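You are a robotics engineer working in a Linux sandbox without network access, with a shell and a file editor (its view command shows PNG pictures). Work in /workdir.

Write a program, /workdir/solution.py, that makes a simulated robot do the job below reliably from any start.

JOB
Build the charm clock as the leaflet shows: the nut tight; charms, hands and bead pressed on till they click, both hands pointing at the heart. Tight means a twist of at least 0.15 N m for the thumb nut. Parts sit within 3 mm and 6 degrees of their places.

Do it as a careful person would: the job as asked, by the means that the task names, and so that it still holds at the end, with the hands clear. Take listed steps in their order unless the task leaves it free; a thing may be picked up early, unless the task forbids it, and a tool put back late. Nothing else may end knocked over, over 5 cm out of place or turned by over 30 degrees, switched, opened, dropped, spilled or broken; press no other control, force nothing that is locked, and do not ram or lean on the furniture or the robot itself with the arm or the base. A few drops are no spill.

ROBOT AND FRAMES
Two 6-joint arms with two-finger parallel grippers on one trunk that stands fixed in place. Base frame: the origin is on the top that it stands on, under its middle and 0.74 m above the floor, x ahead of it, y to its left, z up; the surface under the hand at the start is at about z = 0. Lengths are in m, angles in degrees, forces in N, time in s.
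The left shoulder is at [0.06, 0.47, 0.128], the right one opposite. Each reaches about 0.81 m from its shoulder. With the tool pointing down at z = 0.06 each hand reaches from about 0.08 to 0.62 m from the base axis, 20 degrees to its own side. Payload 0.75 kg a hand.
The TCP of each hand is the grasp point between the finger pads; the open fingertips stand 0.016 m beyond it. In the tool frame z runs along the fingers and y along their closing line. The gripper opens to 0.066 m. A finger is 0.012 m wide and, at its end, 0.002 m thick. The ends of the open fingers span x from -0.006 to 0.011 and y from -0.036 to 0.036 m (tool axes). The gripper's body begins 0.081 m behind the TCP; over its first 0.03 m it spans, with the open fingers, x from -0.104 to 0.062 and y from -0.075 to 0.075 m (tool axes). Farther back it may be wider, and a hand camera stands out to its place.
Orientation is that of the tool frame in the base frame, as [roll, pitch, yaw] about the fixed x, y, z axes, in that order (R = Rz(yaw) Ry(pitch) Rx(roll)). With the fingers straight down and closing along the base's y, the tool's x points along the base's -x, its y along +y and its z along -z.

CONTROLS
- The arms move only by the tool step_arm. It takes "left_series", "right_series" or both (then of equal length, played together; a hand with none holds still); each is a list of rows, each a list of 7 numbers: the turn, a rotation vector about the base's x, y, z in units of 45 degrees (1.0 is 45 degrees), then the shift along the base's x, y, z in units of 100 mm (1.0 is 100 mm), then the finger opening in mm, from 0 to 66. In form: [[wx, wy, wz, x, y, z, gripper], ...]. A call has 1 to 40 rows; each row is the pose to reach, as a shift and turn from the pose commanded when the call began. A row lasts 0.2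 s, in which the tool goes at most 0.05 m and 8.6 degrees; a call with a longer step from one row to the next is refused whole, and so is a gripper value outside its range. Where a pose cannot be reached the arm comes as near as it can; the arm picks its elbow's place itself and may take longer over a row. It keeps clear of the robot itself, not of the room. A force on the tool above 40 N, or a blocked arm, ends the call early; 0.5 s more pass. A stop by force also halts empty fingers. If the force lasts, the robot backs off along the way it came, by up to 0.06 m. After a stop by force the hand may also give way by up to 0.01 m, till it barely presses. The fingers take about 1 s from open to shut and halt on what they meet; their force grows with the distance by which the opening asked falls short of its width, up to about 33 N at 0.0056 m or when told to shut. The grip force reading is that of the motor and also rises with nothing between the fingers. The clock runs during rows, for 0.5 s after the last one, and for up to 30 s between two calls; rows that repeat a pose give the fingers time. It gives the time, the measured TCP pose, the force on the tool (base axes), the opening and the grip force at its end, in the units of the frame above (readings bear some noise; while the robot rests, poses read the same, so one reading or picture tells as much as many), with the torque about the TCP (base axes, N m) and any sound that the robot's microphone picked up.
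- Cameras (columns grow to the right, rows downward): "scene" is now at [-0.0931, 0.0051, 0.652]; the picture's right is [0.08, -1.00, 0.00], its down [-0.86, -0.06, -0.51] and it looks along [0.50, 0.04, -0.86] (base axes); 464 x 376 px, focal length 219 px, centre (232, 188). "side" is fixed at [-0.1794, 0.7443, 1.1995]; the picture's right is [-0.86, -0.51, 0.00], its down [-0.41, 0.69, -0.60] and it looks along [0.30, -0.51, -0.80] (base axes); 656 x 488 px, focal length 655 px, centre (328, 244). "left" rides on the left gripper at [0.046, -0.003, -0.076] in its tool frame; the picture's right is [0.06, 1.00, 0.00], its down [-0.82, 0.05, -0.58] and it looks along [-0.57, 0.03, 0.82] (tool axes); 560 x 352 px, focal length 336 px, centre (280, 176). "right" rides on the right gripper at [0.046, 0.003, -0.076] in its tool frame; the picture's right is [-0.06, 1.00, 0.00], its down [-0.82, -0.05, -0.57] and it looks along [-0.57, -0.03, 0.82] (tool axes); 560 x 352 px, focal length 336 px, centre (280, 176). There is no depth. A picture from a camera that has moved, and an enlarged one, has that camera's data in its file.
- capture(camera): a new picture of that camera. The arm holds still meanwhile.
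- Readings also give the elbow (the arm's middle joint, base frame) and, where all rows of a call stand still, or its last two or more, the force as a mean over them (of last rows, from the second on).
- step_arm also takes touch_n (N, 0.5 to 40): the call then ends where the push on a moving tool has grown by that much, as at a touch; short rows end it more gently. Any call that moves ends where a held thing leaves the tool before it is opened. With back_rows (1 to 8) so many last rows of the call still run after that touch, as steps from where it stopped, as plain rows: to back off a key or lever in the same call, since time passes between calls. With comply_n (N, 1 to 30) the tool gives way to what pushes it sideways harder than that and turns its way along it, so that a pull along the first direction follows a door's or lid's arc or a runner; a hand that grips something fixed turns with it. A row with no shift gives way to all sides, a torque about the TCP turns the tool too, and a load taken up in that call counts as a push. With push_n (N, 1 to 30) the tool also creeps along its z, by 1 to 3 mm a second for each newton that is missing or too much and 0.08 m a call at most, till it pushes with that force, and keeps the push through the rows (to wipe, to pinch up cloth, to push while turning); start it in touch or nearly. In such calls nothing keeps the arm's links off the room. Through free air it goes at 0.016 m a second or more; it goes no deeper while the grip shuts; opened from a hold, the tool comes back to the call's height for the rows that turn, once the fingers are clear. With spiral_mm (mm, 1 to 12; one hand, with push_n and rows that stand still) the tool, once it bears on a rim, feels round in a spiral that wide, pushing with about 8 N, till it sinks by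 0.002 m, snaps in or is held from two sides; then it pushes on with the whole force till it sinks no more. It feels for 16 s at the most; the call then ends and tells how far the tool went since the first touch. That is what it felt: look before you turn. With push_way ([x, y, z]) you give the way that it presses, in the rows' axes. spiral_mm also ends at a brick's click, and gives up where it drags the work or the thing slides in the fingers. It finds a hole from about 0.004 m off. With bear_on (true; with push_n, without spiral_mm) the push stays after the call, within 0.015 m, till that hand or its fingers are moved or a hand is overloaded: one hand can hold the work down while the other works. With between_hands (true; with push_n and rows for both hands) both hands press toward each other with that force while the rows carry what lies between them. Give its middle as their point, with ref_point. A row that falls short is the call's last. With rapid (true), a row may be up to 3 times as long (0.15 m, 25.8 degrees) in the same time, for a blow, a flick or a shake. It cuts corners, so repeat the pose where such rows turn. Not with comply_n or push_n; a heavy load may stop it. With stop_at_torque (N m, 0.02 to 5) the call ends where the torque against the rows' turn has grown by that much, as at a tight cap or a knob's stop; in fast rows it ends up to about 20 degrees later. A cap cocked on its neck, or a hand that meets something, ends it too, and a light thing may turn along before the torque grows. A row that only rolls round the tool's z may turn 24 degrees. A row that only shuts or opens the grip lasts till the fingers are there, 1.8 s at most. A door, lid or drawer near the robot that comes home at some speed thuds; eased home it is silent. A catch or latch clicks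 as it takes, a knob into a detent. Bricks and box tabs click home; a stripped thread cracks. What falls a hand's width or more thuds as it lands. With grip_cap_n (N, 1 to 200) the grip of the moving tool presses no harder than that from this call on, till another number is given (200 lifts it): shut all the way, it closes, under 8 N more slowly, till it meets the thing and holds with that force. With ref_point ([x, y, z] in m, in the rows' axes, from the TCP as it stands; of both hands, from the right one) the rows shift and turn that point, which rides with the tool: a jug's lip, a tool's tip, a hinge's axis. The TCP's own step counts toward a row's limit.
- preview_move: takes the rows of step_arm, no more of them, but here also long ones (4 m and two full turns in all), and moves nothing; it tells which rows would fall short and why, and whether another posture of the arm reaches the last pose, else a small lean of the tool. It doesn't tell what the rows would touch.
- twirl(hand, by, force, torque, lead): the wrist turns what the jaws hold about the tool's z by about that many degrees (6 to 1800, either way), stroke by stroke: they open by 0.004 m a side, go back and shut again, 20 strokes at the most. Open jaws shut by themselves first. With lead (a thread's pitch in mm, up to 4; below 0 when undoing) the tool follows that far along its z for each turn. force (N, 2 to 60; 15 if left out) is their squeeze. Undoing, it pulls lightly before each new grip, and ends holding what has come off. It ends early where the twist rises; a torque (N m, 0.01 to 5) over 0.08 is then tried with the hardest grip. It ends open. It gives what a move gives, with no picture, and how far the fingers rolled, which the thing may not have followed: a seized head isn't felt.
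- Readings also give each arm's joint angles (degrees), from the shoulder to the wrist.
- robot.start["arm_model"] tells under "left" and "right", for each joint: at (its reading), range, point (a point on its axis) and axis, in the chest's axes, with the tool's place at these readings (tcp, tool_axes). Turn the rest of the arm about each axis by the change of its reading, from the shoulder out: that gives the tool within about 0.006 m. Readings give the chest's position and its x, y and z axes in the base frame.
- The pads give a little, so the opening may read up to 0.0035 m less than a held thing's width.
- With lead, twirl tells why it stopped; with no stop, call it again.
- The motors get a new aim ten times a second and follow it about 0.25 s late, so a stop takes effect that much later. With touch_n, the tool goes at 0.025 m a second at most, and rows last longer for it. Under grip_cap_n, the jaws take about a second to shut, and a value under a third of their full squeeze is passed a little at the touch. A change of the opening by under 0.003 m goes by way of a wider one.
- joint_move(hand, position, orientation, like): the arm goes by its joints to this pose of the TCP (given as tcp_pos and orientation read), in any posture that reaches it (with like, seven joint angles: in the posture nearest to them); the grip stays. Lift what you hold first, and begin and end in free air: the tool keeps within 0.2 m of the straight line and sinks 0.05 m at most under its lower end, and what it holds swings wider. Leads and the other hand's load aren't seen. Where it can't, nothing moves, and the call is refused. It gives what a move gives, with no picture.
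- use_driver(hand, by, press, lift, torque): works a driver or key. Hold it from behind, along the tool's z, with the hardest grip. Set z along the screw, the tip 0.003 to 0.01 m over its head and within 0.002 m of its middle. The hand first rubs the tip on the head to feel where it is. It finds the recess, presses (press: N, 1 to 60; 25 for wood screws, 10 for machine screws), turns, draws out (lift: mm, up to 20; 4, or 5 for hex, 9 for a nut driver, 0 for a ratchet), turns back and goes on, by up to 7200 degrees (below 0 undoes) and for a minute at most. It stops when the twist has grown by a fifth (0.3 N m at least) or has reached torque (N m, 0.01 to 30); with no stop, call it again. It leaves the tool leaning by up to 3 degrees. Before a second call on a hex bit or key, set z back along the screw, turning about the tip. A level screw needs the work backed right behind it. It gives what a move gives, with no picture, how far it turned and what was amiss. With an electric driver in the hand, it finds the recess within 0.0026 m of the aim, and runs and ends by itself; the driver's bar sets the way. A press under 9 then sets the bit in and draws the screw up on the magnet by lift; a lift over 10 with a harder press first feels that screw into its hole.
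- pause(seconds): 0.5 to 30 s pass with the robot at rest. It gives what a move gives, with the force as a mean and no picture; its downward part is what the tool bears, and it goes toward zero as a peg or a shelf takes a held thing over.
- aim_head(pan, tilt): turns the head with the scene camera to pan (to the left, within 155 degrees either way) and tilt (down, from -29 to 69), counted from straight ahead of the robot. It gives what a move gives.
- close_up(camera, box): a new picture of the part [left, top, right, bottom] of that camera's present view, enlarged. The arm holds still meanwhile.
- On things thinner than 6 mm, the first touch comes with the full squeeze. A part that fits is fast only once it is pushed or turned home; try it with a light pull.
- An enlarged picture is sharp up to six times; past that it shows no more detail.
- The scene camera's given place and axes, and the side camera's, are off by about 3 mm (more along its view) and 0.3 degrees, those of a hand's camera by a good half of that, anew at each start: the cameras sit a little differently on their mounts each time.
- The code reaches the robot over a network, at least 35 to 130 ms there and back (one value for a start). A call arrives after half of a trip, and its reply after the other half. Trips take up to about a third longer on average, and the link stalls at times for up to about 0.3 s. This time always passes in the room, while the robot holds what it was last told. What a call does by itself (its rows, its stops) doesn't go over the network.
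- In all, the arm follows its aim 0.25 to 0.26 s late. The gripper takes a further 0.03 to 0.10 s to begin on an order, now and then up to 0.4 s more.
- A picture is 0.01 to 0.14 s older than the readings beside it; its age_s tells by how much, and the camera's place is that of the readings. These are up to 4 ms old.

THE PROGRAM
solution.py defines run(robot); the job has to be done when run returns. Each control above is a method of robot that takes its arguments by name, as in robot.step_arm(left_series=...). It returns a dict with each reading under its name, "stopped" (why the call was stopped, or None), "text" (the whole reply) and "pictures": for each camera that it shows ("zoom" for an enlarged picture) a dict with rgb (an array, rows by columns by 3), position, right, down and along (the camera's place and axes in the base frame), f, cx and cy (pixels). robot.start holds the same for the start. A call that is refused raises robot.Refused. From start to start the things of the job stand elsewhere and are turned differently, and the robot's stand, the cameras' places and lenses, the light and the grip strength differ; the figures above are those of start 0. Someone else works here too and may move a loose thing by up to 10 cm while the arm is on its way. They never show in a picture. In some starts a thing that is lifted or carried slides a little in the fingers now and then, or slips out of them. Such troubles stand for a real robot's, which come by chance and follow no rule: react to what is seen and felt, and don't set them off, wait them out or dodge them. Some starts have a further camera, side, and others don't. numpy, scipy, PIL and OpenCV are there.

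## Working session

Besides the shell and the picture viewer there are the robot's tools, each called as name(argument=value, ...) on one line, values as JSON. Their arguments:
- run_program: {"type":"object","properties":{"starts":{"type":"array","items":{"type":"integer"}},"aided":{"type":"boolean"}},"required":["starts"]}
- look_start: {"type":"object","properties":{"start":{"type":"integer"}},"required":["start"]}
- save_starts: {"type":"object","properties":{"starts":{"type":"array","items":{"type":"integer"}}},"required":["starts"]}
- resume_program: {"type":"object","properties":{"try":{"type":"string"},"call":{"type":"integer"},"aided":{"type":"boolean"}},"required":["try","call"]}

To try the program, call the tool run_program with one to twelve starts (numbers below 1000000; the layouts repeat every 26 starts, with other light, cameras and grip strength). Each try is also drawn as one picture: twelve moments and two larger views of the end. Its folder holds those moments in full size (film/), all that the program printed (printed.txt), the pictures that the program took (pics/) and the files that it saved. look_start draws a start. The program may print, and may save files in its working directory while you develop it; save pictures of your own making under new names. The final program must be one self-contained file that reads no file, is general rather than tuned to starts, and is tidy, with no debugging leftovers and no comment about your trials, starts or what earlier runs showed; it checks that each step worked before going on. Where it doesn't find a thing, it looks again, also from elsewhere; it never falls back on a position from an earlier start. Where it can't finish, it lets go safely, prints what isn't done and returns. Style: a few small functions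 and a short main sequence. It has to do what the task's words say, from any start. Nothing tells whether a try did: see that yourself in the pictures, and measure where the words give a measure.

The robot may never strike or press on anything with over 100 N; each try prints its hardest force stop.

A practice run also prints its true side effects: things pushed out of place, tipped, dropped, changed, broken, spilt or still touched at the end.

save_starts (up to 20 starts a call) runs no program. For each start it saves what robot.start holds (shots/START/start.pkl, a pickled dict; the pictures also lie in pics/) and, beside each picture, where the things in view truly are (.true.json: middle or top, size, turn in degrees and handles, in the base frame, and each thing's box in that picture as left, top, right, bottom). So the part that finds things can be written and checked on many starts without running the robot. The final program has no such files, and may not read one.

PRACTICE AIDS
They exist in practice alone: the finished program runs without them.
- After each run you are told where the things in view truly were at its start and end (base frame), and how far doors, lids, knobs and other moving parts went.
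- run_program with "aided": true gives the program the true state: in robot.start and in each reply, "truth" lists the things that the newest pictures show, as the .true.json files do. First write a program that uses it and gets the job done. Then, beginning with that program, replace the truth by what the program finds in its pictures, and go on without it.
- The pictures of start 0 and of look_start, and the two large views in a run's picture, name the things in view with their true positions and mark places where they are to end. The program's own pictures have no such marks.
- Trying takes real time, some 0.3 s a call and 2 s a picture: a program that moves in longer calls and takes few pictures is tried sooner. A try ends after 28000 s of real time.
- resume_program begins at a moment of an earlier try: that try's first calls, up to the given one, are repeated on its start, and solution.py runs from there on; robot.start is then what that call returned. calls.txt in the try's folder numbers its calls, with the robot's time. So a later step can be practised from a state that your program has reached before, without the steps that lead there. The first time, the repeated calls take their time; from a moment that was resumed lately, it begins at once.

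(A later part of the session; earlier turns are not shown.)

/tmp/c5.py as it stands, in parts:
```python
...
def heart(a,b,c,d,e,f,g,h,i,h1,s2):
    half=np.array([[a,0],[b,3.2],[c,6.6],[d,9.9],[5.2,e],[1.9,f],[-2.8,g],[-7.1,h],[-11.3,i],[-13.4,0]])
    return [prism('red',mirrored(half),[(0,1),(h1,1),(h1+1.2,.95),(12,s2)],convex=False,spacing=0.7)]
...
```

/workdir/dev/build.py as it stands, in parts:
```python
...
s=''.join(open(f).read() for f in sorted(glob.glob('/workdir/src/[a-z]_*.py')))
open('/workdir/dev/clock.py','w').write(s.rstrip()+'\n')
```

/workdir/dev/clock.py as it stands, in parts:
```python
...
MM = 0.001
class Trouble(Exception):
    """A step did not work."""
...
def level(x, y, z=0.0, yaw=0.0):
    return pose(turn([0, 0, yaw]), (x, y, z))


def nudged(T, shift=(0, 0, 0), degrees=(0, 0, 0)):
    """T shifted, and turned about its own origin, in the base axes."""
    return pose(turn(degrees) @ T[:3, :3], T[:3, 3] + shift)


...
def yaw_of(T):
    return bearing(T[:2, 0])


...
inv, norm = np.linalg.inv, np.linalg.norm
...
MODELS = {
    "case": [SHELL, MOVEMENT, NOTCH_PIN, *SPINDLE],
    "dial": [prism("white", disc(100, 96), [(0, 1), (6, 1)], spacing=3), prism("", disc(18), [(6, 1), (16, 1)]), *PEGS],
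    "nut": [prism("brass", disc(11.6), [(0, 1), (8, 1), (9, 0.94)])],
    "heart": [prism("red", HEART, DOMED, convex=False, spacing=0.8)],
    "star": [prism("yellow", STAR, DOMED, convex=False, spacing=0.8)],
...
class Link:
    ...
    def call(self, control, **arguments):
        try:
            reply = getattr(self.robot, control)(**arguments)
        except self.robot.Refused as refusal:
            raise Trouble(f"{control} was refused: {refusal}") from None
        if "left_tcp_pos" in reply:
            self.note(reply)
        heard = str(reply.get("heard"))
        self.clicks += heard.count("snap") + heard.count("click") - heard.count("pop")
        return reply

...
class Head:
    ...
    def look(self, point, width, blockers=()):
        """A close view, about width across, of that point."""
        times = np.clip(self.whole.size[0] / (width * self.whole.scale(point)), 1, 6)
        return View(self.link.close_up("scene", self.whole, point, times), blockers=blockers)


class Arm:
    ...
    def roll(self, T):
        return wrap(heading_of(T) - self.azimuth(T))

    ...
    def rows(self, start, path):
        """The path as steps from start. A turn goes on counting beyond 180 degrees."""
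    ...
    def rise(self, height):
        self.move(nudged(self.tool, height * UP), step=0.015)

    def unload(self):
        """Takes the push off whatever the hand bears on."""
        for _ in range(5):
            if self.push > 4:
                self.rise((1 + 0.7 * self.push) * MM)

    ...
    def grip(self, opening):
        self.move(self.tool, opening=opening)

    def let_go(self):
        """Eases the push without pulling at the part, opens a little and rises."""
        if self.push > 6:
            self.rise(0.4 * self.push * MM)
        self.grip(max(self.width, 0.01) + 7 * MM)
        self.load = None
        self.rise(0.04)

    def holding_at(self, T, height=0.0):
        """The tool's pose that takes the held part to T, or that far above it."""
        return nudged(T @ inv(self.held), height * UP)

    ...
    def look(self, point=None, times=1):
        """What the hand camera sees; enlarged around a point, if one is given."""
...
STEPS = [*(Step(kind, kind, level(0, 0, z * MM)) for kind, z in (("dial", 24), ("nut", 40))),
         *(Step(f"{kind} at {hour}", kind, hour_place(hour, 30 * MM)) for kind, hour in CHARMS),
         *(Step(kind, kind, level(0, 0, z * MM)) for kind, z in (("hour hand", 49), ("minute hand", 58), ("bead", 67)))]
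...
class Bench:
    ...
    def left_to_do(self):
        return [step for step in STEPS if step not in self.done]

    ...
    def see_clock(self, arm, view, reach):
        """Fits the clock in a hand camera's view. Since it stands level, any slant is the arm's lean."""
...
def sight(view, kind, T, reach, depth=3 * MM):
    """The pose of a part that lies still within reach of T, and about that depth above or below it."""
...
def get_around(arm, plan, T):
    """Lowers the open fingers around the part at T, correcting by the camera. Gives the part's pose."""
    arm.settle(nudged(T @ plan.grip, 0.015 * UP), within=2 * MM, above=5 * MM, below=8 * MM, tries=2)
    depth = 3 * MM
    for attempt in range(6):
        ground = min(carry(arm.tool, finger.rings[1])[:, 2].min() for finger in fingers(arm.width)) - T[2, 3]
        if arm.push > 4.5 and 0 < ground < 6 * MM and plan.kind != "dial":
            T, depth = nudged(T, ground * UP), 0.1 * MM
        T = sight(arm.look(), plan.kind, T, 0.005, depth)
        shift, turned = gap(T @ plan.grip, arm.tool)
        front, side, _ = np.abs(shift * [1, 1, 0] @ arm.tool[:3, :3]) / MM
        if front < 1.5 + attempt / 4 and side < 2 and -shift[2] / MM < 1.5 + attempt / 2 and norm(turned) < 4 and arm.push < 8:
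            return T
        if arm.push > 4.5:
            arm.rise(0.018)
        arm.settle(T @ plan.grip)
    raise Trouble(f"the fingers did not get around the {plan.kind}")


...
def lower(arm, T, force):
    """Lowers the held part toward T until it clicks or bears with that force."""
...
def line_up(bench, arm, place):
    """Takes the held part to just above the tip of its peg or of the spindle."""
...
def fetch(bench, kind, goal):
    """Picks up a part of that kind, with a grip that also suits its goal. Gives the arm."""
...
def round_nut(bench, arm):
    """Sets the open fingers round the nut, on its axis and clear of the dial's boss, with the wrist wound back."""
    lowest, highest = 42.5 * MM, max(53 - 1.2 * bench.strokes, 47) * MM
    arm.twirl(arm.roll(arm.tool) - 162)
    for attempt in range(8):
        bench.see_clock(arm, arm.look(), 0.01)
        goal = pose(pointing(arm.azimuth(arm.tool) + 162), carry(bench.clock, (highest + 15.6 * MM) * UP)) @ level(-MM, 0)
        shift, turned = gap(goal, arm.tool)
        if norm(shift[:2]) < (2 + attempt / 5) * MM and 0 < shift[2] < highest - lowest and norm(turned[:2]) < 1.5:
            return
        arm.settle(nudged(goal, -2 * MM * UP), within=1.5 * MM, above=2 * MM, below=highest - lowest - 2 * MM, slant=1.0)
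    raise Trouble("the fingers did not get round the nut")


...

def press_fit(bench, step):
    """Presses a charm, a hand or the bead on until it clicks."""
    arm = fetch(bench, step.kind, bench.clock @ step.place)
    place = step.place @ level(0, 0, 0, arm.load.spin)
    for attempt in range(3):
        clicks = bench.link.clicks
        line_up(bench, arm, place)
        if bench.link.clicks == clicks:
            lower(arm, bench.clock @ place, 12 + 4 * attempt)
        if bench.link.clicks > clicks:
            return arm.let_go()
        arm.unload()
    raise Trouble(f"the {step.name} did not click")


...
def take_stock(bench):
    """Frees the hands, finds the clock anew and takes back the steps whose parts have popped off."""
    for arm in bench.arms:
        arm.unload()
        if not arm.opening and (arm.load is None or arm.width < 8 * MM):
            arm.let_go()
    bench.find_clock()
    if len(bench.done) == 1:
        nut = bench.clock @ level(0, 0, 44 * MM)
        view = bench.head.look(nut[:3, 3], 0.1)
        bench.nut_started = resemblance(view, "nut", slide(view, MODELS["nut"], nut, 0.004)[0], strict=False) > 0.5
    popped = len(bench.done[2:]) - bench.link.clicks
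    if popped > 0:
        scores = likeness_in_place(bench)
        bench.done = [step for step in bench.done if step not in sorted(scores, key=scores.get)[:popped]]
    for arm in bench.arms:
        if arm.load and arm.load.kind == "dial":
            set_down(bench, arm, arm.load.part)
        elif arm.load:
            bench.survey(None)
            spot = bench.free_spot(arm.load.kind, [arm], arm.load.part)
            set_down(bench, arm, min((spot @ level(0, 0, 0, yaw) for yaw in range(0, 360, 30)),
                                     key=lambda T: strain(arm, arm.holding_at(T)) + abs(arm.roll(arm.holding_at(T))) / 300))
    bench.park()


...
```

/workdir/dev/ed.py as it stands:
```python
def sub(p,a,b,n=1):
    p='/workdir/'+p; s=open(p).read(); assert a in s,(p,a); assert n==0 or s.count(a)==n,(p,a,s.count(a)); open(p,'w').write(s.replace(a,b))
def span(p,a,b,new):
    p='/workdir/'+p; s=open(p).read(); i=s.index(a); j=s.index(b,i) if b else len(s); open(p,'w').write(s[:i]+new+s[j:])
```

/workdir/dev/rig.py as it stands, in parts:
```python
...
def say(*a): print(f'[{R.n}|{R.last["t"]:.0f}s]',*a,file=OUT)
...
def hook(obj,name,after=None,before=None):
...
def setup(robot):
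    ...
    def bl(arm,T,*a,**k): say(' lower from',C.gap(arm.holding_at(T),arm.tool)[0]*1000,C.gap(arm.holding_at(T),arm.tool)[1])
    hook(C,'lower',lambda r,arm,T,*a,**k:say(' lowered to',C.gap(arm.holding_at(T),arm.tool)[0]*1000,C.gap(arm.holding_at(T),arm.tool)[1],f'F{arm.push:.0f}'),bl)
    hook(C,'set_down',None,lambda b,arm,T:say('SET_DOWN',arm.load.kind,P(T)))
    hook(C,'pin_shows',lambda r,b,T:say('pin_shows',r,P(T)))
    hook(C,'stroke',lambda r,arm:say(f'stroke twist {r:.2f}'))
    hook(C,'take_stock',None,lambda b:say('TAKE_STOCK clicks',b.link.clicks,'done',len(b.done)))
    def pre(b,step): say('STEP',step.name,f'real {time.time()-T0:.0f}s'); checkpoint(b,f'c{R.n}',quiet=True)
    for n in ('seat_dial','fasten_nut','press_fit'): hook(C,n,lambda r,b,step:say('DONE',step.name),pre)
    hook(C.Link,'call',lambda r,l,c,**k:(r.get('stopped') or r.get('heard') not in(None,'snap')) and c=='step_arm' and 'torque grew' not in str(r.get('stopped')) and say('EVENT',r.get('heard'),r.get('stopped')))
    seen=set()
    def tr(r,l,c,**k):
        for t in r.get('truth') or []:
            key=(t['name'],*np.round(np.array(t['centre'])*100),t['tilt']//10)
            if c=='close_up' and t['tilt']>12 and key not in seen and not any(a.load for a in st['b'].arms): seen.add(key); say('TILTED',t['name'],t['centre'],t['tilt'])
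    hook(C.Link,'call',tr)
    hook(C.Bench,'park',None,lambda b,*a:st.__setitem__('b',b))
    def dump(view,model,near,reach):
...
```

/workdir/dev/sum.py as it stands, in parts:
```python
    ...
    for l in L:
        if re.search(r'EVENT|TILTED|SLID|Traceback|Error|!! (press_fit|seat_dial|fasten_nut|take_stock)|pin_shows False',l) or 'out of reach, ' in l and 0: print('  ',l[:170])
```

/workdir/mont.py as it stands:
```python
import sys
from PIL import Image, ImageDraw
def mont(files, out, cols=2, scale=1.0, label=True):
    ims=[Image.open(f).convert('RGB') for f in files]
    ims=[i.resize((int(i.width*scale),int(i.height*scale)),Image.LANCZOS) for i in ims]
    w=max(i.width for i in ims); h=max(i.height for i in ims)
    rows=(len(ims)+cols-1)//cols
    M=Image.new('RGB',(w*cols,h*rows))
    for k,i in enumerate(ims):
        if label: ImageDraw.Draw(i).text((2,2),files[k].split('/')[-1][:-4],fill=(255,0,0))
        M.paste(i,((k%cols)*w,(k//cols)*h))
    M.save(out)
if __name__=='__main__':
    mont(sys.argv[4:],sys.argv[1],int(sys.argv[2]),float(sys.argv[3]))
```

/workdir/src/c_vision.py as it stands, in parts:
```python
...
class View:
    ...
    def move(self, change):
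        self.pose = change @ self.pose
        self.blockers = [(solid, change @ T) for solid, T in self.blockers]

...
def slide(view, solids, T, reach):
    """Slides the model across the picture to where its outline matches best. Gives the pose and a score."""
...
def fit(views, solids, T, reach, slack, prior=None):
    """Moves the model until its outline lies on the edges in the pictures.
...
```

run_program(starts=[133,140,136], aided=true)

```text
start 133: the program ran to its end; ended at 905 s after 801 calls; force stops 0; side effects: none; picture: runs/033_start133/film.png
truly, at the start (base frame, m): clock case middle [0.205, -0.023, 0.037], turned -88.0 degrees; clock dial middle [0.343, 0.289, 0.02], turned 6.0 degrees; thumb nut middle [0.111, 0.172, 0.005], turned -151.0 degrees; flower charm middle [0.178, -0.199, 0.006], turned -17.0 degrees; star charm middle [0.18, -0.258, 0.006], turned -157.0 degrees; flower charm middle [0.099, -0.242, 0.006], turned 112.0 degrees; heart charm middle [0.171, -0.396, 0.006], turned 118.0 degrees; flower charm middle [0.254, -0.183, 0.006], turned 55.0 degrees; flower charm middle [0.261, -0.25, 0.006], turned -23.0 degrees; star charm middle [0.235, -0.31, 0.006], turned 84.0 degrees; flower charm middle [0.254, -0.368, 0.006], turned -180.0 degrees; flower charm middle [0.398, -0.172, 0.006], turned 125.0 degrees; star charm middle [0.316, -0.25, 0.006], turned 166.0 degrees; flower charm middle [0.396, -0.307, 0.006], turned -155.0 degrees; flower charm middle [0.298, -0.331, 0.006], turned -85.0 degrees; hour hand middle [0.17, 0.193, 0.005], turned -8.0 degrees
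truly, at the end (base frame, m): clock case middle [0.209, -0.003, 0.037], turned -80.0 degrees; clock dial middle [0.209, -0.003, 0.032], turned -79.0 degrees; thumb nut middle [0.209, -0.003, 0.044], turned -131.0 degrees; flower charm middle [0.178, -0.199, 0.006], turned -17.0 degrees; star charm middle [0.18, -0.258, 0.006], turned -157.0 degrees; flower charm middle [0.099, -0.242, 0.006], turned 112.0 degrees; heart charm middle [0.171, -0.396, 0.006], turned 118.0 degrees; flower charm middle [0.254, -0.183, 0.006], turned 55.0 degrees; flower charm middle [0.261, -0.25, 0.006], turned -23.0 degrees; star charm middle [0.235, -0.31, 0.006], turned 84.0 degrees; flower charm middle [0.254, -0.368, 0.006], turned -180.0 degrees; flower charm middle [0.398, -0.172, 0.006], turned 125.0 degrees; star charm middle [0.316, -0.25, 0.006], turned 166.0 degrees; flower charm middle [0.396, -0.307, 0.006], turned -155.0 degrees; flower charm middle [0.298, -0.331, 0.006], turned -85.0 degrees; hour hand middle [0.228, -0.001, 0.055], turned -82.0 degrees
nut: the nut is not between the fingers
minute hand: the clock is not where it was
minute hand: the arm was stopped
minute hand: the clock is not where it was
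minute hand: the arm was stopped
minute hand: the clock is not where it was
minute hand: the arm was stopped
bead: the clock is not where it was
bead: the arm was stopped
bead: the arm was stopped
bead: the clock is not where it was
bead: the arm was stopped
bead: the clock is not where it was
bead: the arm was stopped
bead: the clock is not where it was
Not done: bead

start 140: the program ran to its end; ended at 1083 s after 948 calls; force stops 0; side effects: none; picture: runs/033_start140/film.png
truly, at the start (base frame, m): clock case middle [0.236, -0.007, 0.037], turned -16.0 degrees; clock dial middle [0.499, 0.275, 0.021], turned 55.0 degrees; thumb nut middle [0.407, 0.289, 0.005], turned -147.0 degrees; flower charm middle [0.303, -0.219, 0.006], turned 92.0 degrees; star charm middle [0.222, -0.263, 0.006], turned -75.0 degrees; flower charm middle [0.147, -0.327, 0.006], turned -118.0 degrees; heart charm middle [0.24, -0.346, 0.006], turned 77.0 degrees; flower charm middle [0.423, -0.108, 0.006], turned -76.0 degrees; flower charm middle [0.362, -0.196, 0.006], turned 142.0 degrees; star charm middle [0.381, -0.306, 0.006], turned 15.0 degrees; flower charm middle [0.345, -0.378, 0.006], turned 112.0 degrees; flower charm middle [0.52, -0.083, 0.006], turned 13.0 degrees; star charm middle [0.492, -0.213, 0.006], turned -109.0 degrees; flower charm middle [0.418, -0.244, 0.006], turned 102.0 degrees; flower charm middle [0.323, -0.285, 0.006], turned 80.0 degrees; hour hand middle [0.179, 0.176, 0.005], turned -23.0 degrees
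truly, at the end (base frame, m): clock case middle [0.192, 0.047, 0.037], turned -1.0 degrees; clock dial middle [0.192, 0.048, 0.032], turned -2.0 degrees; thumb nut middle [0.192, 0.047, 0.044], turned 173.0 degrees; flower charm middle [0.303, -0.219, 0.006], turned 92.0 degrees; star charm middle [0.222, -0.263, 0.006], turned -75.0 degrees; flower charm middle [0.147, -0.327, 0.006], turned -118.0 degrees; heart charm middle [0.24, -0.346, 0.006], turned 77.0 degrees; flower charm middle [0.423, -0.108, 0.006], turned -76.0 degrees; flower charm middle [0.362, -0.196, 0.006], turned 142.0 degrees; star charm middle [0.381, -0.306, 0.006], turned 15.0 degrees; flower charm middle [0.345, -0.378, 0.006], turned 112.0 degrees; flower charm middle [0.52, -0.083, 0.006], turned 13.0 degrees; star charm middle [0.492, -0.213, 0.006], turned -109.0 degrees; flower charm middle [0.418, -0.244, 0.006], turned 102.0 degrees; flower charm middle [0.323, -0.285, 0.006], turned 80.0 degrees; hour hand middle [0.192, 0.066, 0.055], turned -2.0 degrees
minute hand: the clock is not where it was
minute hand: the arm was stopped
minute hand: the clock is not where it was
minute hand: the arm was stopped
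minute hand: the arm was stopped
minute hand: the clock is not where it was
minute hand: the arm was stopped
bead: the arm was stopped
bead: the clock is not where it was
bead: the arm was stopped
bead: the arm was stopped
bead: the clock is not where it was
bead: the arm was stopped
bead: the clock is not where it was
bead: the arm was stopped
Not done: bead

start 136: the program ran to its end; ended at 598 s after 558 calls; force stops 0; side effects: none; picture: runs/033_start136/film.png
truly, at the start (base frame, m): clock case middle [0.343, -0.015, 0.037], turned -95.0 degrees; clock dial middle [0.435, 0.365, 0.02], turned 63.0 degrees; thumb nut middle [0.489, 0.101, 0.005], turned 152.0 degrees; flower charm middle [0.213, -0.274, 0.006], turned -39.0 degrees; star charm middle [0.124, -0.175, 0.006], turned -39.0 degrees; flower charm middle [0.152, -0.278, 0.006], turned 111.0 degrees; heart charm middle [0.188, -0.484, 0.006], turned -64.0 degrees; flower charm middle [0.267, -0.217, 0.006], turned 169.0 degrees; flower charm middle [0.36, -0.218, 0.006], turned 36.0 degrees; star charm middle [0.288, -0.283, 0.006], turned 24.0 degrees; flower charm middle [0.221, -0.412, 0.006], turned -148.0 degrees; flower charm middle [0.455, -0.229, 0.006], turned 112.0 degrees; star charm middle [0.35, -0.304, 0.006], turned -180.0 degrees; flower charm middle [0.339, -0.389, 0.006], turned -95.0 degrees; flower charm middle [0.404, -0.368, 0.006], turned -61.0 degrees; hour hand middle [0.194, 0.191, 0.005], turned 31.0 degrees
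truly, at the end (base frame, m): clock case middle [0.32, 0.006, 0.037], turned -85.0 degrees; clock dial middle [0.32, 0.006, 0.032], turned -84.0 degrees; thumb nut middle [0.32, 0.006, 0.044], turned 122.0 degrees; flower charm middle [0.213, -0.274, 0.006], turned -39.0 degrees; star charm middle [0.124, -0.175, 0.006], turned -39.0 degrees; flower charm middle [0.152, -0.278, 0.006], turned 111.0 degrees; heart charm middle [0.188, -0.484, 0.006], turned -64.0 degrees; flower charm middle [0.267, -0.217, 0.006], turned 169.0 degrees; flower charm middle [0.36, -0.218, 0.006], turned 36.0 degrees; star charm middle [0.288, -0.283, 0.006], turned 24.0 degrees; flower charm middle [0.221, -0.412, 0.006], turned -148.0 degrees; flower charm middle [0.455, -0.229, 0.006], turned 112.0 degrees; star charm middle [0.35, -0.304, 0.006], turned -180.0 degrees; flower charm middle [0.339, -0.389, 0.006], turned -95.0 degrees; flower charm middle [0.404, -0.368, 0.006], turned -61.0 degrees; hour hand middle [0.338, 0.008, 0.055], turned -84.0 degrees
nut: the fingers did not get around the nut
minute hand: the clock is not where it was
minute hand: the arm was stopped
minute hand: the clock is not where it was
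minute hand: the arm was stopped
minute hand: the clock is not where it was
minute hand: the arm was stopped
minute hand: the clock is not where it was
minute hand: the arm was stopped
Not done: minute hand, bead
```

```bash
cd /workdir; grep -hE 'RESULT|!! [a-z_]* |Error|END|SLID|EVENT' runs/033*/out.txt | cut -c1-230
```

```text
[98|91s] !! fasten_nut the nut is not between the fingers
[219|241s]  held hour hand [ 2.9  0.1 19.1] d [-0.6  0.1  0.5] [ 0.2  0.0 10.0] share 1.00 SLID
[237|255s] RESULT hour hand (0, 0) click [-0.1  0.4] -0.0 F6
[266|286s] RESULT minute hand (0, 0) click [0.5 0.3] 1.6 F2
[269|288s] !! see_clock the clock is not where it was
[270|298s] EVENT pop None
[270|298s] !! park the arm was stopped
[270|298s] !! find_clock the arm was stopped
[270|298s] !! take_stock the arm was stopped
[314|336s] RESULT minute hand (0, 0) click [0.8 0.1] 1.0 F11
[316|338s] EVENT pop None
[333|351s] RESULT minute hand (1.5, 0) click [ 0.8 -0.2] 1.1 F3
[334|352s] EVENT pop None
[345|360s] RESULT minute hand (-1.5, 0) no [-2.2 -1.3] 14.9 F11
[346|377s] RESULT   spiral no [-5.7  0.4] 14.7 F7 t17 ['the left tool went since the first touch: [0.0019, 0.0036, -0.0003]']
[361|389s] RESULT minute hand (0, 1.5) click [0.4 1.0] 1.2 F10
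[365|392s] !! see_clock the clock is not where it was
[366|401s] EVENT pop None
[366|401s] !! park the arm was stopped
[366|401s] !! find_clock the arm was stopped
[366|401s] !! take_stock the arm was stopped
[412|443s] RESULT minute hand (0, 0) click [ 0.3 -0.2] 1.2 F13
[416|446s] !! see_clock the clock is not where it was
[417|454s] EVENT pop None
[417|454s] !! park the arm was stopped
[417|454s] !! find_clock the arm was stopped
[417|454s] !! take_stock the arm was stopped
[470|502s] RESULT minute hand (0, 0) click [-0.1  0.3] 2.6 F12
[472|504s] EVENT pop None
[482|511s] RESULT minute hand (1.5, 0) no [1.9 0.7] 16.2 F8
[483|530s] EVENT snap stopped in row 3 (left hand): it sank and bears again, or is held from two sides; the commanded pose is now the measured one
[483|530s] RESULT   spiral click [-0.2 -0.9] 2.3 F-3 t19 ['the left tool went since the first touch: [-0.0025, 0.002, -0.0143]', 'stopped in row 3 (left hand): it sank and bears again, or is held from two sides; the commanded pose
[484|531s] EVENT pop None
[496|540s] RESULT minute hand (-1.5, 0) click [-0.3 -0.1] 2.1 F7
[498|542s] EVENT pop None
[509|551s] RESULT minute hand (0, 1.5) no [0.8 2.8] 16.3 F9
[510|559s] EVENT snap stopped in row 3 (left hand): it sank and bears again, or is held from two sides; the commanded pose is now the measured one
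[510|559s] RESULT   spiral click [-1.2 -3.7] 2.2 F-0 t8 ['the left tool went since the first touch: [-0.0034, 0.0067, -0.0141]', 'stopped in row 3 (left hand): it sank and bears again, or is held from two sides; the commanded pose
[511|560s] EVENT pop None
[519|566s] RESULT minute hand (0, -1.5) no [ 1.1 -1.8] 16.0 F8
[520|571s] EVENT snap stopped in row 3 (left hand): it sank and bears again, or is held from two sides; the commanded pose is now the measured one
[520|571s] RESULT   spiral click [-0.3 -2.0] 2.0 F-3 t5 ['the left tool went since the first touch: [-0.0019, 0.0008, -0.0142]', 'stopped in row 3 (left hand): it sank and bears again, or is held from two sides; the commanded pose
[521|572s] EVENT pop None
[531|580s] RESULT minute hand (2.5, 0) no [2.3 1.0] 16.0 F7
[532|587s] EVENT snap stopped in row 3 (left hand): it sank and bears again, or is held from two sides; the commanded pose is now the measured one
[532|587s] RESULT   spiral click [-1.1 -3.8] 1.8 F-1 t8 ['the left tool went since the first touch: [-0.0043, 0.0046, -0.0143]', 'stopped in row 3 (left hand): it sank and bears again, or is held from two sides; the commanded pose
[533|589s] EVENT pop None
[542|596s] RESULT minute hand (-2.5, 0) no [-3.2  0.7] 15.9 F10
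[543|612s] RESULT   spiral no [-2.1  4.2] 15.7 F8 t17 ['the left tool went since the first touch: [0.0018, -0.0031, -0.0001]']
[556|623s] RESULT minute hand (0, 2.5) no [0.7 3.6] 16.3 F10
[557|631s] EVENT snap stopped in row 3 (left hand): it sank and bears again, or is held from two sides; the commanded pose is now the measured one
[557|631s] RESULT   spiral click [-0.5 -2.0] 2.3 F-2 t8 ['the left tool went since the first touch: [-0.0026, 0.0057, -0.0141]', 'stopped in row 3 (left hand): it sank and bears again, or is held from two sides; the commanded pose
[558|632s] EVENT pop None
[570|641s] RESULT minute hand (0, 0) click [-0.2  0.5] 2.1 F7
[595|670s] RESULT bead (0, 0) no [ 1.0 -0.8] 4.7 F8
[596|677s] EVENT snap stopped in row 3 (right hand): it sank and bears again, or is held from two sides; the commanded pose is now the measured one
[596|677s] RESULT   spiral click [-0.9 -0.3] -0.2 F-4 t7 ['the right tool went since the first touch: [-0.0021, -0.0002, -0.0049]', 'stopped in row 3 (right hand): it sank and bears again, or is held from two sides; the commanded 
[599|680s] !! see_clock the clock is not where it was
[600|688s] EVENT pop None
[600|688s] !! park the arm was stopped
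[600|688s] !! find_clock the arm was stopped
[600|688s] !! take_stock the arm was stopped
[645|729s] RESULT bead (0, 0) click [-1.5 -1.0] 0.3 F3
[647|732s] EVENT pop None
[695|778s] RESULT bead (0, 0) click [-1.2 -0.4] 0.5 F8
[699|781s] !! see_clock the clock is not where it was
[700|790s] EVENT pop None
[700|790s] !! park the arm was stopped
[700|790s] !! find_clock the arm was stopped
[700|790s] !! take_stock the arm was stopped
[741|827s] RESULT bead (0, 0) no [-1.1 -1.0] 3.4 F11
[742|830s] EVENT snap stopped in row 3 (right hand): it sank and bears again, or is held from two sides; the commanded pose is now the measured one
[742|830s] RESULT   spiral click [-2.9 -0.4] -1.3 F-2 t3 ['the right tool went since the first touch: [-0.0012, 0.0009, -0.0046]', 'stopped in row 3 (right hand): it sank and bears again, or is held from two sides; the commanded p
[745|833s] !! see_clock the clock is not where it was
[746|842s] EVENT pop None
[746|842s] !! park the arm was stopped
[746|842s] !! find_clock the arm was stopped
[746|842s] !! take_stock the arm was stopped
[793|885s] RESULT bead (0, 0) no [ 0.5 -0.7] 5.8 F10
[794|889s] EVENT snap stopped in row 3 (right hand): it sank and bears again, or is held from two sides; the commanded pose is now the measured one
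[794|889s] RESULT   spiral click [-0.9 -0.6] 1.1 F-1 t4 ['the right tool went since the first touch: [-0.0016, -0.001, -0.0046]', 'stopped in row 3 (right hand): it sank and bears again, or is held from two sides; the commanded po
[797|891s] !! see_clock the clock is not where it was
[798|898s] EVENT pop None
[798|898s] !! set_down the arm was stopped
[801|905s] END real 1627s
[93|81s] !! pick_up the fingers did not get around the nut
[93|81s] !! fasten_nut the fingers did not get around the nut
[300|300s] RESULT hour hand (0, 0) click [0.0 0.0] 1.5 F8
[330|328s] RESULT minute hand (0, 0) click [0.0 0.6] 1.7 F8
[332|330s] EVENT pop None
[343|338s] RESULT minute hand (1.5, 0) no [3.0 1.1] 16.1 F8
[344|356s] EVENT snap stopped in row 3 (left hand): it sank and bears again, or is held from two sides; the commanded pose is now the measured one
[344|356s] RESULT   spiral click [-0.5 -0.7] 1.6 F-5 t18 ['the left tool went since the first touch: [-0.0032, 0.0031, -0.0147]', 'stopped in row 3 (left hand): it sank and bears again, or is held from two sides; the commanded pos
[347|359s] !! see_clock the clock is not where it was
[348|367s] EVENT pop None
[349|369s] !! park the arm was stopped
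[349|369s] !! find_clock the arm was stopped
[349|369s] !! take_stock the arm was stopped
[394|408s] RESULT minute hand (0, 0) click [-0.2 -0.1] 0.2 F5
[396|410s] EVENT pop None
[407|418s] RESULT minute hand (1.5, 0) no [2.8 1.2] 14.5 F8
[408|435s] RESULT   spiral no [3.8 0.5] 14.5 F9 t17 ['the left tool went since the first touch: [0.0006, 0.0014, -0.0002]']
[423|447s] RESULT minute hand (-1.5, 0) click [-0.2 -0.0] 0.1 F7
[425|449s] EVENT pop None
[435|456s] RESULT minute hand (0, 1.5) no [0.8 2.5] 14.4 F9
[436|465s] EVENT snap stopped in row 3 (left hand): it sank and bears again, or is held from two sides; the commanded pose is now the measured one
[436|465s] RESULT   spiral click [-3.0 -4.4] 0.1 F-3 t8 ['the left tool went since the first touch: [-0.0049, 0.0068, -0.0142]', 'stopped in row 3 (left hand): it sank and bears again, or is held from two sides; the commanded pose
[439|467s] !! see_clock the clock is not where it was
[440|476s] EVENT pop None
[441|477s] !! park the arm was stopped
[441|477s] !! find_clock the arm was stopped
[441|477s] !! take_stock the arm was stopped
[489|519s] RESULT minute hand (0, 0) click [-0.1 -0.3] 0.7 F5
[493|523s] !! see_clock the clock is not where it was
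[494|531s] EVENT pop None
[494|531s] !! park the arm was stopped
[494|531s] !! find_clock the arm was stopped
[494|531s] !! take_stock the arm was stopped
[541|571s] RESULT minute hand (0, 0) click [ 0.0 -0.1] 1.2 F1
[544|573s] !! see_clock the clock is not where it was
[545|582s] EVENT pop None
[545|582s] !! park the arm was stopped
[545|582s] !! find_clock the arm was stopped
[545|582s] !! take_stock the arm was stopped
[558|598s] END real 1052s
[208|247s] RESULT hour hand (0, 0) click [-0.3  0.6] -0.6 F11
[242|278s] RESULT minute hand (0, 0) no [-0.2  1.4] 14.3 F7
[243|284s] EVENT snap stopped in row 3 (left hand): it sank and bears again, or is held from two sides; the commanded pose is now the measured one
[243|284s] RESULT   spiral click [ 2.5 -1.3] 0.2 F-2 t6 ['the left tool went since the first touch: [-0.0024, 0.003, -0.014]', 'stopped in row 3 (left hand): it sank and bears again, or is held from two sides; the commanded pose i
[244|285s] EVENT pop None
[260|299s] RESULT minute hand (1.5, 0) click [-0.2  0.1] 0.6 F2
[261|300s] EVENT pop None
[273|311s] RESULT minute hand (-1.5, 0) click [-0.6  0.3] 0.1 F8
[277|314s] !! see_clock the clock is not where it was
[278|323s] EVENT pop None
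[278|323s] !! park the arm was stopped
[278|323s] !! find_clock the arm was stopped
[278|323s] !! take_stock the arm was stopped
[323|366s] RESULT minute hand (0, 0) click [-0.1  0.4] 0.2 F10
[325|368s] EVENT pop None
[342|383s] RESULT minute hand (1.5, 0) click [0.1 0.4] 0.1 F10
[344|385s] EVENT pop None
[356|396s] RESULT minute hand (-1.5, 0) click [-0.9  0.0] 0.5 F4
[360|400s] !! see_clock the clock is not where it was
[361|408s] EVENT pop None
[361|408s] !! park the arm was stopped
[361|408s] !! find_clock the arm was stopped
[361|408s] !! take_stock the arm was stopped
[407|452s] RESULT minute hand (0, 0) click [-0.4  0.1] 0.8 F10
[409|454s] EVENT pop None
[424|467s] RESULT minute hand (1.5, 0) click [ 1.1 -0.1] 0.4 F3
[426|470s] EVENT pop None
[474|520s] RESULT minute hand (0, 0) click [-0.0 -0.6] 0.8 F11
[476|522s] EVENT pop None
[487|531s] RESULT minute hand (1.5, 0) no [ 2.9 -0.5] 15.2 F8
[488|548s] RESULT   spiral no [ 2.3 -1.7] 14.9 F9 t17 ['the left tool went since the first touch: [0.0014, 0.0004, -0.0001]']
[506|564s] RESULT minute hand (-1.5, 0) click [-0.3 -0.2] 1.0 F12
[510|567s] !! see_clock the clock is not where it was
[511|575s] EVENT pop None
[511|575s] !! park the arm was stopped
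[511|575s] !! find_clock the arm was stopped
[511|575s] !! take_stock the arm was stopped
[558|620s] RESULT minute hand (0, 0) click [-0.5 -0.9] 0.3 F7
[560|623s] EVENT pop None
[570|631s] RESULT minute hand (1.5, 0) no [3.1 0.1] 14.7 F7
[571|648s] RESULT   spiral no [ 2.9 -0.0] 14.6 F9 t17 ['the left tool went since the first touch: [-0.0003, 0.0011, -0.0001]']
[589|664s] RESULT minute hand (-1.5, 0) click [-0.7 -0.7] 0.7 F10
[591|666s] EVENT pop None
[610|682s] RESULT minute hand (0, 1.5) click [ 0.2 -1.0] 0.6 F10
[612|684s] EVENT pop None
[627|697s] RESULT minute hand (0, -1.5) click [ 0.1 -1.3] 0.9 F3
[628|698s] EVENT pop None
[642|710s] RESULT minute hand (2.5, 0) no [ 3.9 -1.2] 14.5 F10
[643|726s] RESULT   spiral no [ 3.1 -0.7] 14.9 F9 t17 ['the left tool went since the first touch: [-0.0006, 0.0016, -0.0001]']
[662|743s] RESULT minute hand (-2.5, 0) click [-1.0 -0.7] 0.7 F12
[664|745s] EVENT pop None
[673|753s] RESULT minute hand (0, 2.5) no [1.1 3.2] 14.7 F10
[674|770s] RESULT   spiral no [0.3 2.9] 14.6 F8 t17 ['the left tool went since the first touch: [0.0002, 0.001, -0.0001]']
[692|785s] RESULT minute hand (0, 0) click [ 0.5 -0.9] 1.1 F3
[718|818s] RESULT bead (0, 0) click [-0.4 -0.7] -0.9 F7
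[721|821s] EVENT pop None
[765|868s] RESULT bead (0, 0) click [-0.9 -0.6] -0.3 F3
[768|871s] !! see_clock the clock is not where it was
[769|880s] EVENT pop None
[769|880s] !! park the arm was stopped
[769|880s] !! find_clock the arm was stopped
[769|880s] !! take_stock the arm was stopped
[817|926s] RESULT bead (0, 0) click [ 0.6 -0.7] 0.6 F9
[818|927s] EVENT pop None
[831|938s] RESULT bead (1.5, 0) click [ 0.6 -0.5] 0.3 F4
[834|942s] EVENT pop None
[881|993s] RESULT bead (0, 0) click [ 0.5 -0.6] 0.2 F7
[885|996s] !! see_clock the clock is not where it was
[886|1008s] EVENT pop None
[886|1008s] !! park the arm was stopped
[886|1008s] !! find_clock the arm was stopped
[886|1008s] !! take_stock the arm was stopped
[931|1053s] RESULT bead (0, 0) click [-0.5 -0.4] -0.1 F12
[935|1056s] !! see_clock the clock is not where it was
[936|1067s] EVENT pop None
[936|1067s] !! park the arm was stopped
[936|1067s] !! find_clock the arm was stopped
[936|1067s] !! take_stock the arm was stopped
[948|1083s] END real 2089s
```

```bash
cd /workdir; R=runs/033_start; sed -n '/PICK nut/,/^\[98|/p' ${R}133/out.txt | cut -c1-120 | tail -12;  sed -n '/PICK nut/,/^\[93|/p' ${R}136/out.txt | cut -c1-120 | sed -n 4,30p; python3 mont.py /tmp/m.png 4 0.5 $(ls ${R}133/ov/00[89]*.jpg | tail -2) $(ls ${R}136/ov/00[789]*.jpg | sed -n '2,7p')
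```

```text
[87|78s]  lowered to [ 0.5  0.2 -5.7] [ 0.3  0.3 -0.1] F13
[88|79s]    l cmd[0.0 0.0 5.2]0° got[0.1 0.1 0.0] z70.9 F[-0.6  1.0  4.2] Tz0.05 w21.6 
[89|80s]    l cmd[0.0 0.0 0.0]0° got[ 0.2  0.9 -0.4] z70.5 F[-1.9  3.0  0.9] Tz0.03 w28.2 
[90|81s]    l cmd[ 0.0  0.0 40.0]0° got[ 0.0  1.2 25.9] z96.4 F[-0.6  1.2 -1.8] Tz-0.01 w28.2 
[91|83s]    l cmd[ 2.0 -0.9  4.6]2° got[ 1.9 -3.7  9.5] z105.9 F[ 1.6 -5.3  0.3] Tz0.01 w46.4 
[92|86s]    twirl -237 roll 161.2 z110.7 Fz-0.1 Tz0.00 w46.4  
[93|86s]  clock [205.0 -19.4   6.1] y2.3 t0.0 d [0.6 1.2 0.1] lean [3.2 0.2 0.0] share 0.98
[94|88s]    l cmd[  0.0   4.7 -32.4]3° got[  1.3   7.0 -38.2] z71.6 F[ 2.0 -6.5 -0.4] Tz0.00 w46.4 
[95|88s]    l cmd[-1.3 -2.3  0.0]0° got[-2.0 -0.5  0.1] z71.7 F[-0.6  1.1 -2.2] Tz0.00 w46.4 
[96|89s]    l cmd[ 0.7 -1.8  0.0]0° got[ 0.8 -2.4  3.5] z75.2 F[-0.2  2.2 -1.2] Tz0.02 w46.4 
[97|89s]  clock [204.9 -19.7   5.7] y2.1 t0.0 d [-0.1 -0.2 -0.4] lean [3.1 0.3 0.0] share 0.99
[98|91s]    l cmd[0.0 0.0 0.0]0° got[-0.7 -1.1  2.9] z77.1 F[-1.4  3.1  0.8] Tz-0.01 w4.7 
[63|61s]    l cmd[ 172.4   72.4 -108.5]122° got[ 172.8   72.2 -107.1] z56.3 F[ 1.0 -0.5  1.0] Tz0.00 w36.9 
[64|61s]  sight nut [487.3  99.1  -0.4] y0.2 t0.4 d [-3.3 -1.0 -0.4] share 0.95
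[65|62s]    l cmd[ -9.0  -1.1 -17.8]2° got[-11.7  -0.2 -34.7] z21.4 F[ 5.1 -5.1 -0.4] Tz0.03 w36.9 
[66|63s]    l cmd[ 2.7 -0.9  0.0]0° got[ 1.2 -1.2  2.0] z23.4 F[-1.0  0.9 -1.4] Tz0.02 w36.9 
[67|63s]  sight nut [486.2  98.6  -4.8] y0.2 t0.4 d [-1.1 -0.5 -4.4] share 0.91
[68|64s]    l cmd[ 0.4 -0.6 -7.7]0° got[ 1.8 -1.7  0.5] z24.0 F[ 0.7 -1.4  0.5] Tz0.00 w36.9 
[69|65s]    l cmd[-1.4  1.2 -8.2]0° got[-0.8  0.4 -6.4] z17.6 F[ 1.7 -2.6 -0.2] Tz0.02 w36.9 
[70|66s]    l cmd[-0.6  0.8 -3.5]0° got[-0.2  0.0 -0.5] z17.1 F[ 0.0 -1.6  7.8] Tz0.08 w37.3 
[71|66s]  sight nut [485.8  98.2  -5.1] y0.2 t0.8 d [-0.4 -0.3 -0.3] share 0.85
[72|67s]    l cmd[ 0.0  0.0 18.0]0° got[-1.3  3.0  2.0] z18.9 F[-0.7  1.0 -0.8] Tz-0.01 w36.8 
[73|68s]    l cmd[ 0.8 -2.8 -3.9]0° got[ 2.8 -2.8  4.7] z23.6 F[-2.3  2.5 -0.7] Tz-0.03 w36.8 
[74|68s]    l cmd[-2.0  0.0 -8.1]0° got[ 1.0 -1.4 -0.8] z22.8 F[ 1.5 -0.7  0.9] Tz0.02 w36.8 
[75|69s]    l cmd[-3.0  1.4 -7.4]0° got[-2.5  1.0 -5.8] z17.0 F[ 1.8 -2.8  7.8] Tz0.08 w37.3 
[76|69s]  sight nut [486.1  98.4  -4.9] y0.3 t1.3 d [0.3 0.2 0.2] share 0.89
[77|70s]    l cmd[ 0.0  0.0 18.0]0° got[-3.2  3.3  0.9] z17.9 F[-0.4  0.8 -2.0] Tz-0.05 w37.0 
[78|71s]    l cmd[ 3.4 -2.9 -4.0]2° got[ 2.9 -4.2 -0.7] z17.2 F[ 4.3 -4.2  0.0] Tz0.04 w37.3 
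[79|72s]    l cmd[ 0.5  1.3 -3.3]0° got[ 0.3 -0.6 -0.1] z17.1 F[ 2.0 -3.8  3.1] Tz0.06 w37.2 
[80|73s]    l cmd[ 0.2  1.9 -3.2]0° got[-0.2  0.1  0.1] z17.2 F[ 2.1 -3.2  4.6] Tz0.09 w37.0 
[81|73s]  sight nut [488.0  98.7  -0.7] y0.3 t1.4 d [1.9 0.3 4.2] share 0.82
[82|74s]    l cmd[ 0.0  0.0 18.0]0° got[-1.9  3.4  4.2] z21.4 F[-0.1  0.0 -1.1] Tz-0.02 w37.1 
[83|74s]    l cmd[ 4.5 -1.4 -3.3]0° got[ 6.6 -1.6  7.4] z28.8 F[-1.3  1.6 -1.3] Tz-0.03 w37.1 
[84|75s]    l cmd[-2.1  0.2 -8.9]0° got[ 0.9 -1.3 -1.5] z27.3 F[ 1.2 -1.2  1.0] Tz0.02 w37.1 
[85|76s]    l cmd[-3.0  1.5 -7.5]0° got[-2.5  2.1 -7.8] z19.5 F[ 2.1 -2.2  0.1] Tz0.04 w37.1 
[86|76s]  sight nut [486.1  98.0  -4.8] y0.3 t1.7 d [-2.0 -0.7 -4.1] share 0.90
[87|77s]    l cmd[-2.1 -1.6 -4.0]0° got[-1.0 -2.8 -0.3] z18.9 F[ 1.5 -0.3  2.2] Tz0.02 w37.1 
[88|78s]    l cmd[-1.1  1.2 -4.9]0° got[-0.5  0.4 -1.5] z17.4 F[ 1.3 -3.1  9.6] Tz0.12 w37.1 
[89|78s]  sight nut [486.1  97.8  -5.7] y0.3 t1.4 d [ 0.0 -0.2 -0.9] share 0.82
```

View /tmp/m.png

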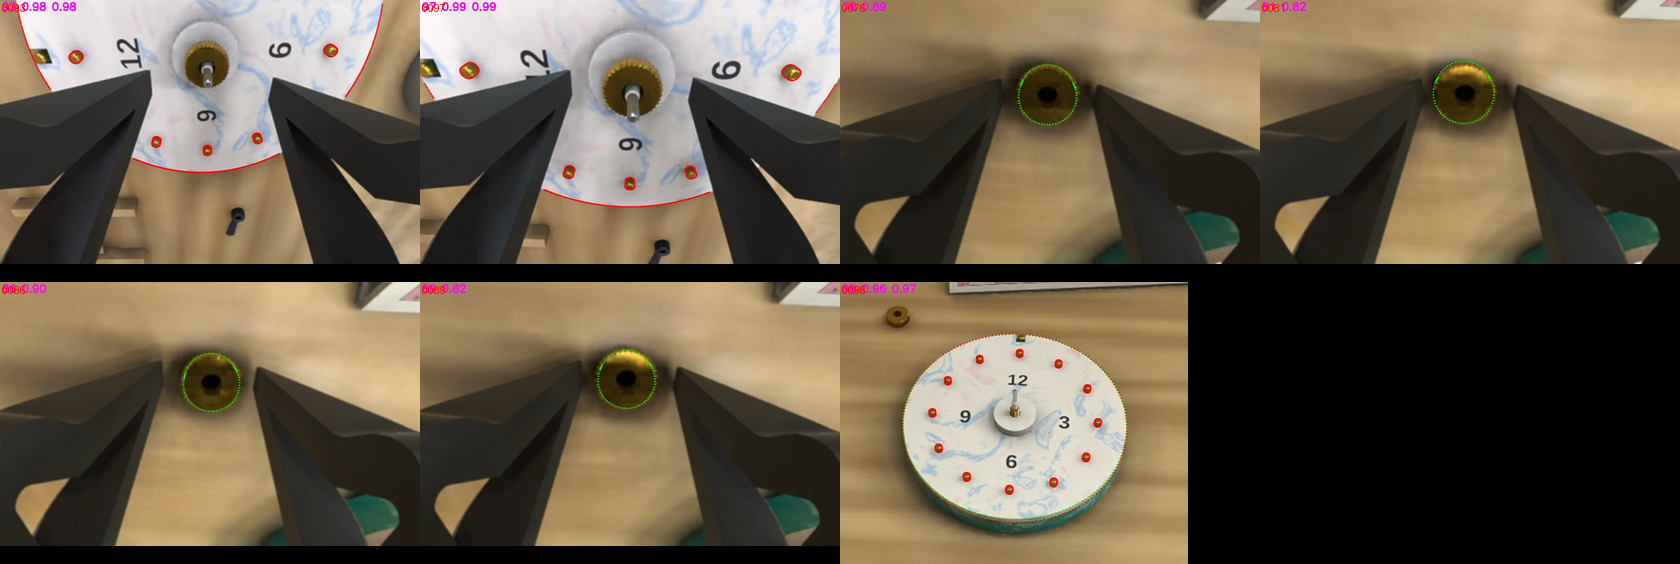

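```bash
cd /workdir; cat > /tmp/e.py <<'EOF'
import sys; sys.path.insert(0,'/workdir/dev')
from ed import *
H='src/h_steps.py'; E='src/e_robot.py'; I='src/i_main.py'
sub(H,'0 < ground < 6 * MM','0 < ground < 10 * MM')
sub(H,'max(53 - 1.2 * bench.strokes, 47)','max(51.5 - bench.strokes, 47)')
sub(E,'heard.count("snap") + heard.count("click") - heard.count("pop")','heard.count("snap") - heard.count("pop")')
span(E,'    def let_go(','    def holding_at(','''    def feel_in(self):
        """Feels for the hole in a small spiral, and presses home."""
        self.link.call("step_arm", **self.rows(self.tool, [self.tool] * 3), push_n=12, push_way=[0, 0, -1], spiral_mm=3)

    def release(self):
        """Eases the push without pulling at the part, and opens a little."""
        self.load = None
        if self.push > 6:
            self.rise(0.4 * self.push * MM)
        if not self.opening:
            self.grip(max(self.width, 0.01) + 7 * MM)

    def let_go(self):
        self.release()
        self.rise(0.04)

''')
span(H,'def press_fit(',None,'''def aim_hand(bench, arm, step):
    """Turns a hand that has clicked on until it points at the heart."""
    for _ in range(5):
        arm.release()
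        view = arm.look()
        view.blockers += [(solid, arm.tool @ arm.held) for solid in MODELS[step.kind]]
        bench.see_clock(arm, view, 0.008)
        place = bench.clock @ step.place
        view.blockers, view.mask = view.blockers[:4], None
        view.move(arm.tool @ nudged(arm.mount, arm.mount_error) @ inv(view.pose))
        off = yaw_of(inv(place) @ sight(view, step.kind, place, 0.003, 0.1 * MM, turned=True))
        if abs(off) < 2.5:
            return
        arm.grip(0)
        arm.move(place @ level(0, 0, 0, -off) @ inv(place) @ arm.tool)
    print(f"The {step.kind} is {off:.0f} degrees off the heart.")


def press_fit(bench, step):
    """Presses a charm, a hand or the bead on until it clicks."""
    arm, clicks = fetch(bench, step.kind, bench.clock @ step.place), bench.link.clicks
    place = step.place @ level(0, 0, 0, arm.load.spin)
    for _ in range(3):
        line_up(bench, arm, place)
        if bench.link.clicks == clicks:
            lower(arm, bench.clock @ place, 7)
        if bench.link.clicks == clicks:
            arm.feel_in()
        if bench.link.clicks > clicks:
            if "hand" in step.kind:
                aim_hand(bench, arm, step)
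            return arm.let_go()
        arm.unload()
    raise Trouble(f"the {step.name} did not click")
''')
sub(H,'''        view.blockers, view.mask = view.blockers[:4], None
        view.move(arm.tool @ nudged(arm.mount, arm.mount_error) @ inv(view.pose))
        off = yaw_of(inv(place) @ sight(view, step.kind, place, 0.003, 0.1 * MM, turned=True))
''','''        view, model = arm.look(), MODELS[step.kind]
        T, _ = max((slide(view, model, place @ level(0, 0, 0, a), 0.001) for a in range(-20, 21, 4)), key=lambda f: f[1])
        off = yaw_of(inv(place) @ fit([view], model, T, 0.002, [0.001, 0.001, 0.0002, 0.1, 0.1, 5])[0])
''')
sub(I,'''    popped = len(bench.done[2:]) - bench.link.clicks
''','''    popped = len(bench.done[2:]) - bench.link.clicks
    if popped < 0:
        bench.done += bench.left_to_do[:1]
''')
sub(I,'''        if not arm.opening and (arm.load is None or arm.width < 8 * MM):
            arm.let_go()''','''        if not arm.opening and (arm.load is None or arm.width < 8 * MM):
            arm.let_go()''')
EOF
python3 /tmp/e.py && python3 dev/build.py && (cd dev && python3 -c "import clock; print('ok')"); grep -n "def move" -A3 src/c_vision.py | head -5; grep -c "\.move(change\|view.move" dev/clock.py; cat >> dev/rig.py <<'EOF'
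_setup=setup
def setup(robot):
    r=_setup(robot)
    hook(C.Arm,'feel_in',lambda r,arm:say('SPIRAL',arm.link.now.get('heard'),str(arm.link.now.get('stopped'))[30:90]))
    def rel(r,arm): say(' release',f'roll {arm.roll(arm.tool):.1f}')
    hook(C.Arm,'release',rel)
    def aimed(r,b,arm,step):
        v,S,T=fits[-1][:3]; say('AIMED',step.kind,f'{C.yaw_of(C.inv(b.clock)@T):.1f} share {fits[-1][3]:.2f}')
    hook(C,'aim_hand',aimed)
    return r
EOF
sed -i "s/and c=='step_arm' and 'torque grew' not in/and c=='step_arm' and 'spiral_mm' not in k and 'torque grew' not in/" dev/rig.py
sed -i "s/r'EVENT|/r'SPIRAL|AIMED|EVENT|/" dev/sum.py
cat > dev/t6.py <<'EOF'
from rig import *
import rig
@guarded
def run(robot):
    C.STEPS[2:14]=[]
    f,g=C.line_up,C.lower
    def turn(arm): return C.level(0,0,0,{'hour hand':9,'minute hand':-9}.get(arm.load.kind,0))
    C.line_up=lambda b,arm,place:f(b,arm,place@turn(arm))
    C.run(robot)
EOF
./use.sh t6
```

```text
ok
36:    def move(self, change):
37-        self.pose = change @ self.pose
38-        self.blockers = [(solid, change @ T) for solid, T in self.blockers]
39-
1
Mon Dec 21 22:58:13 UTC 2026
```

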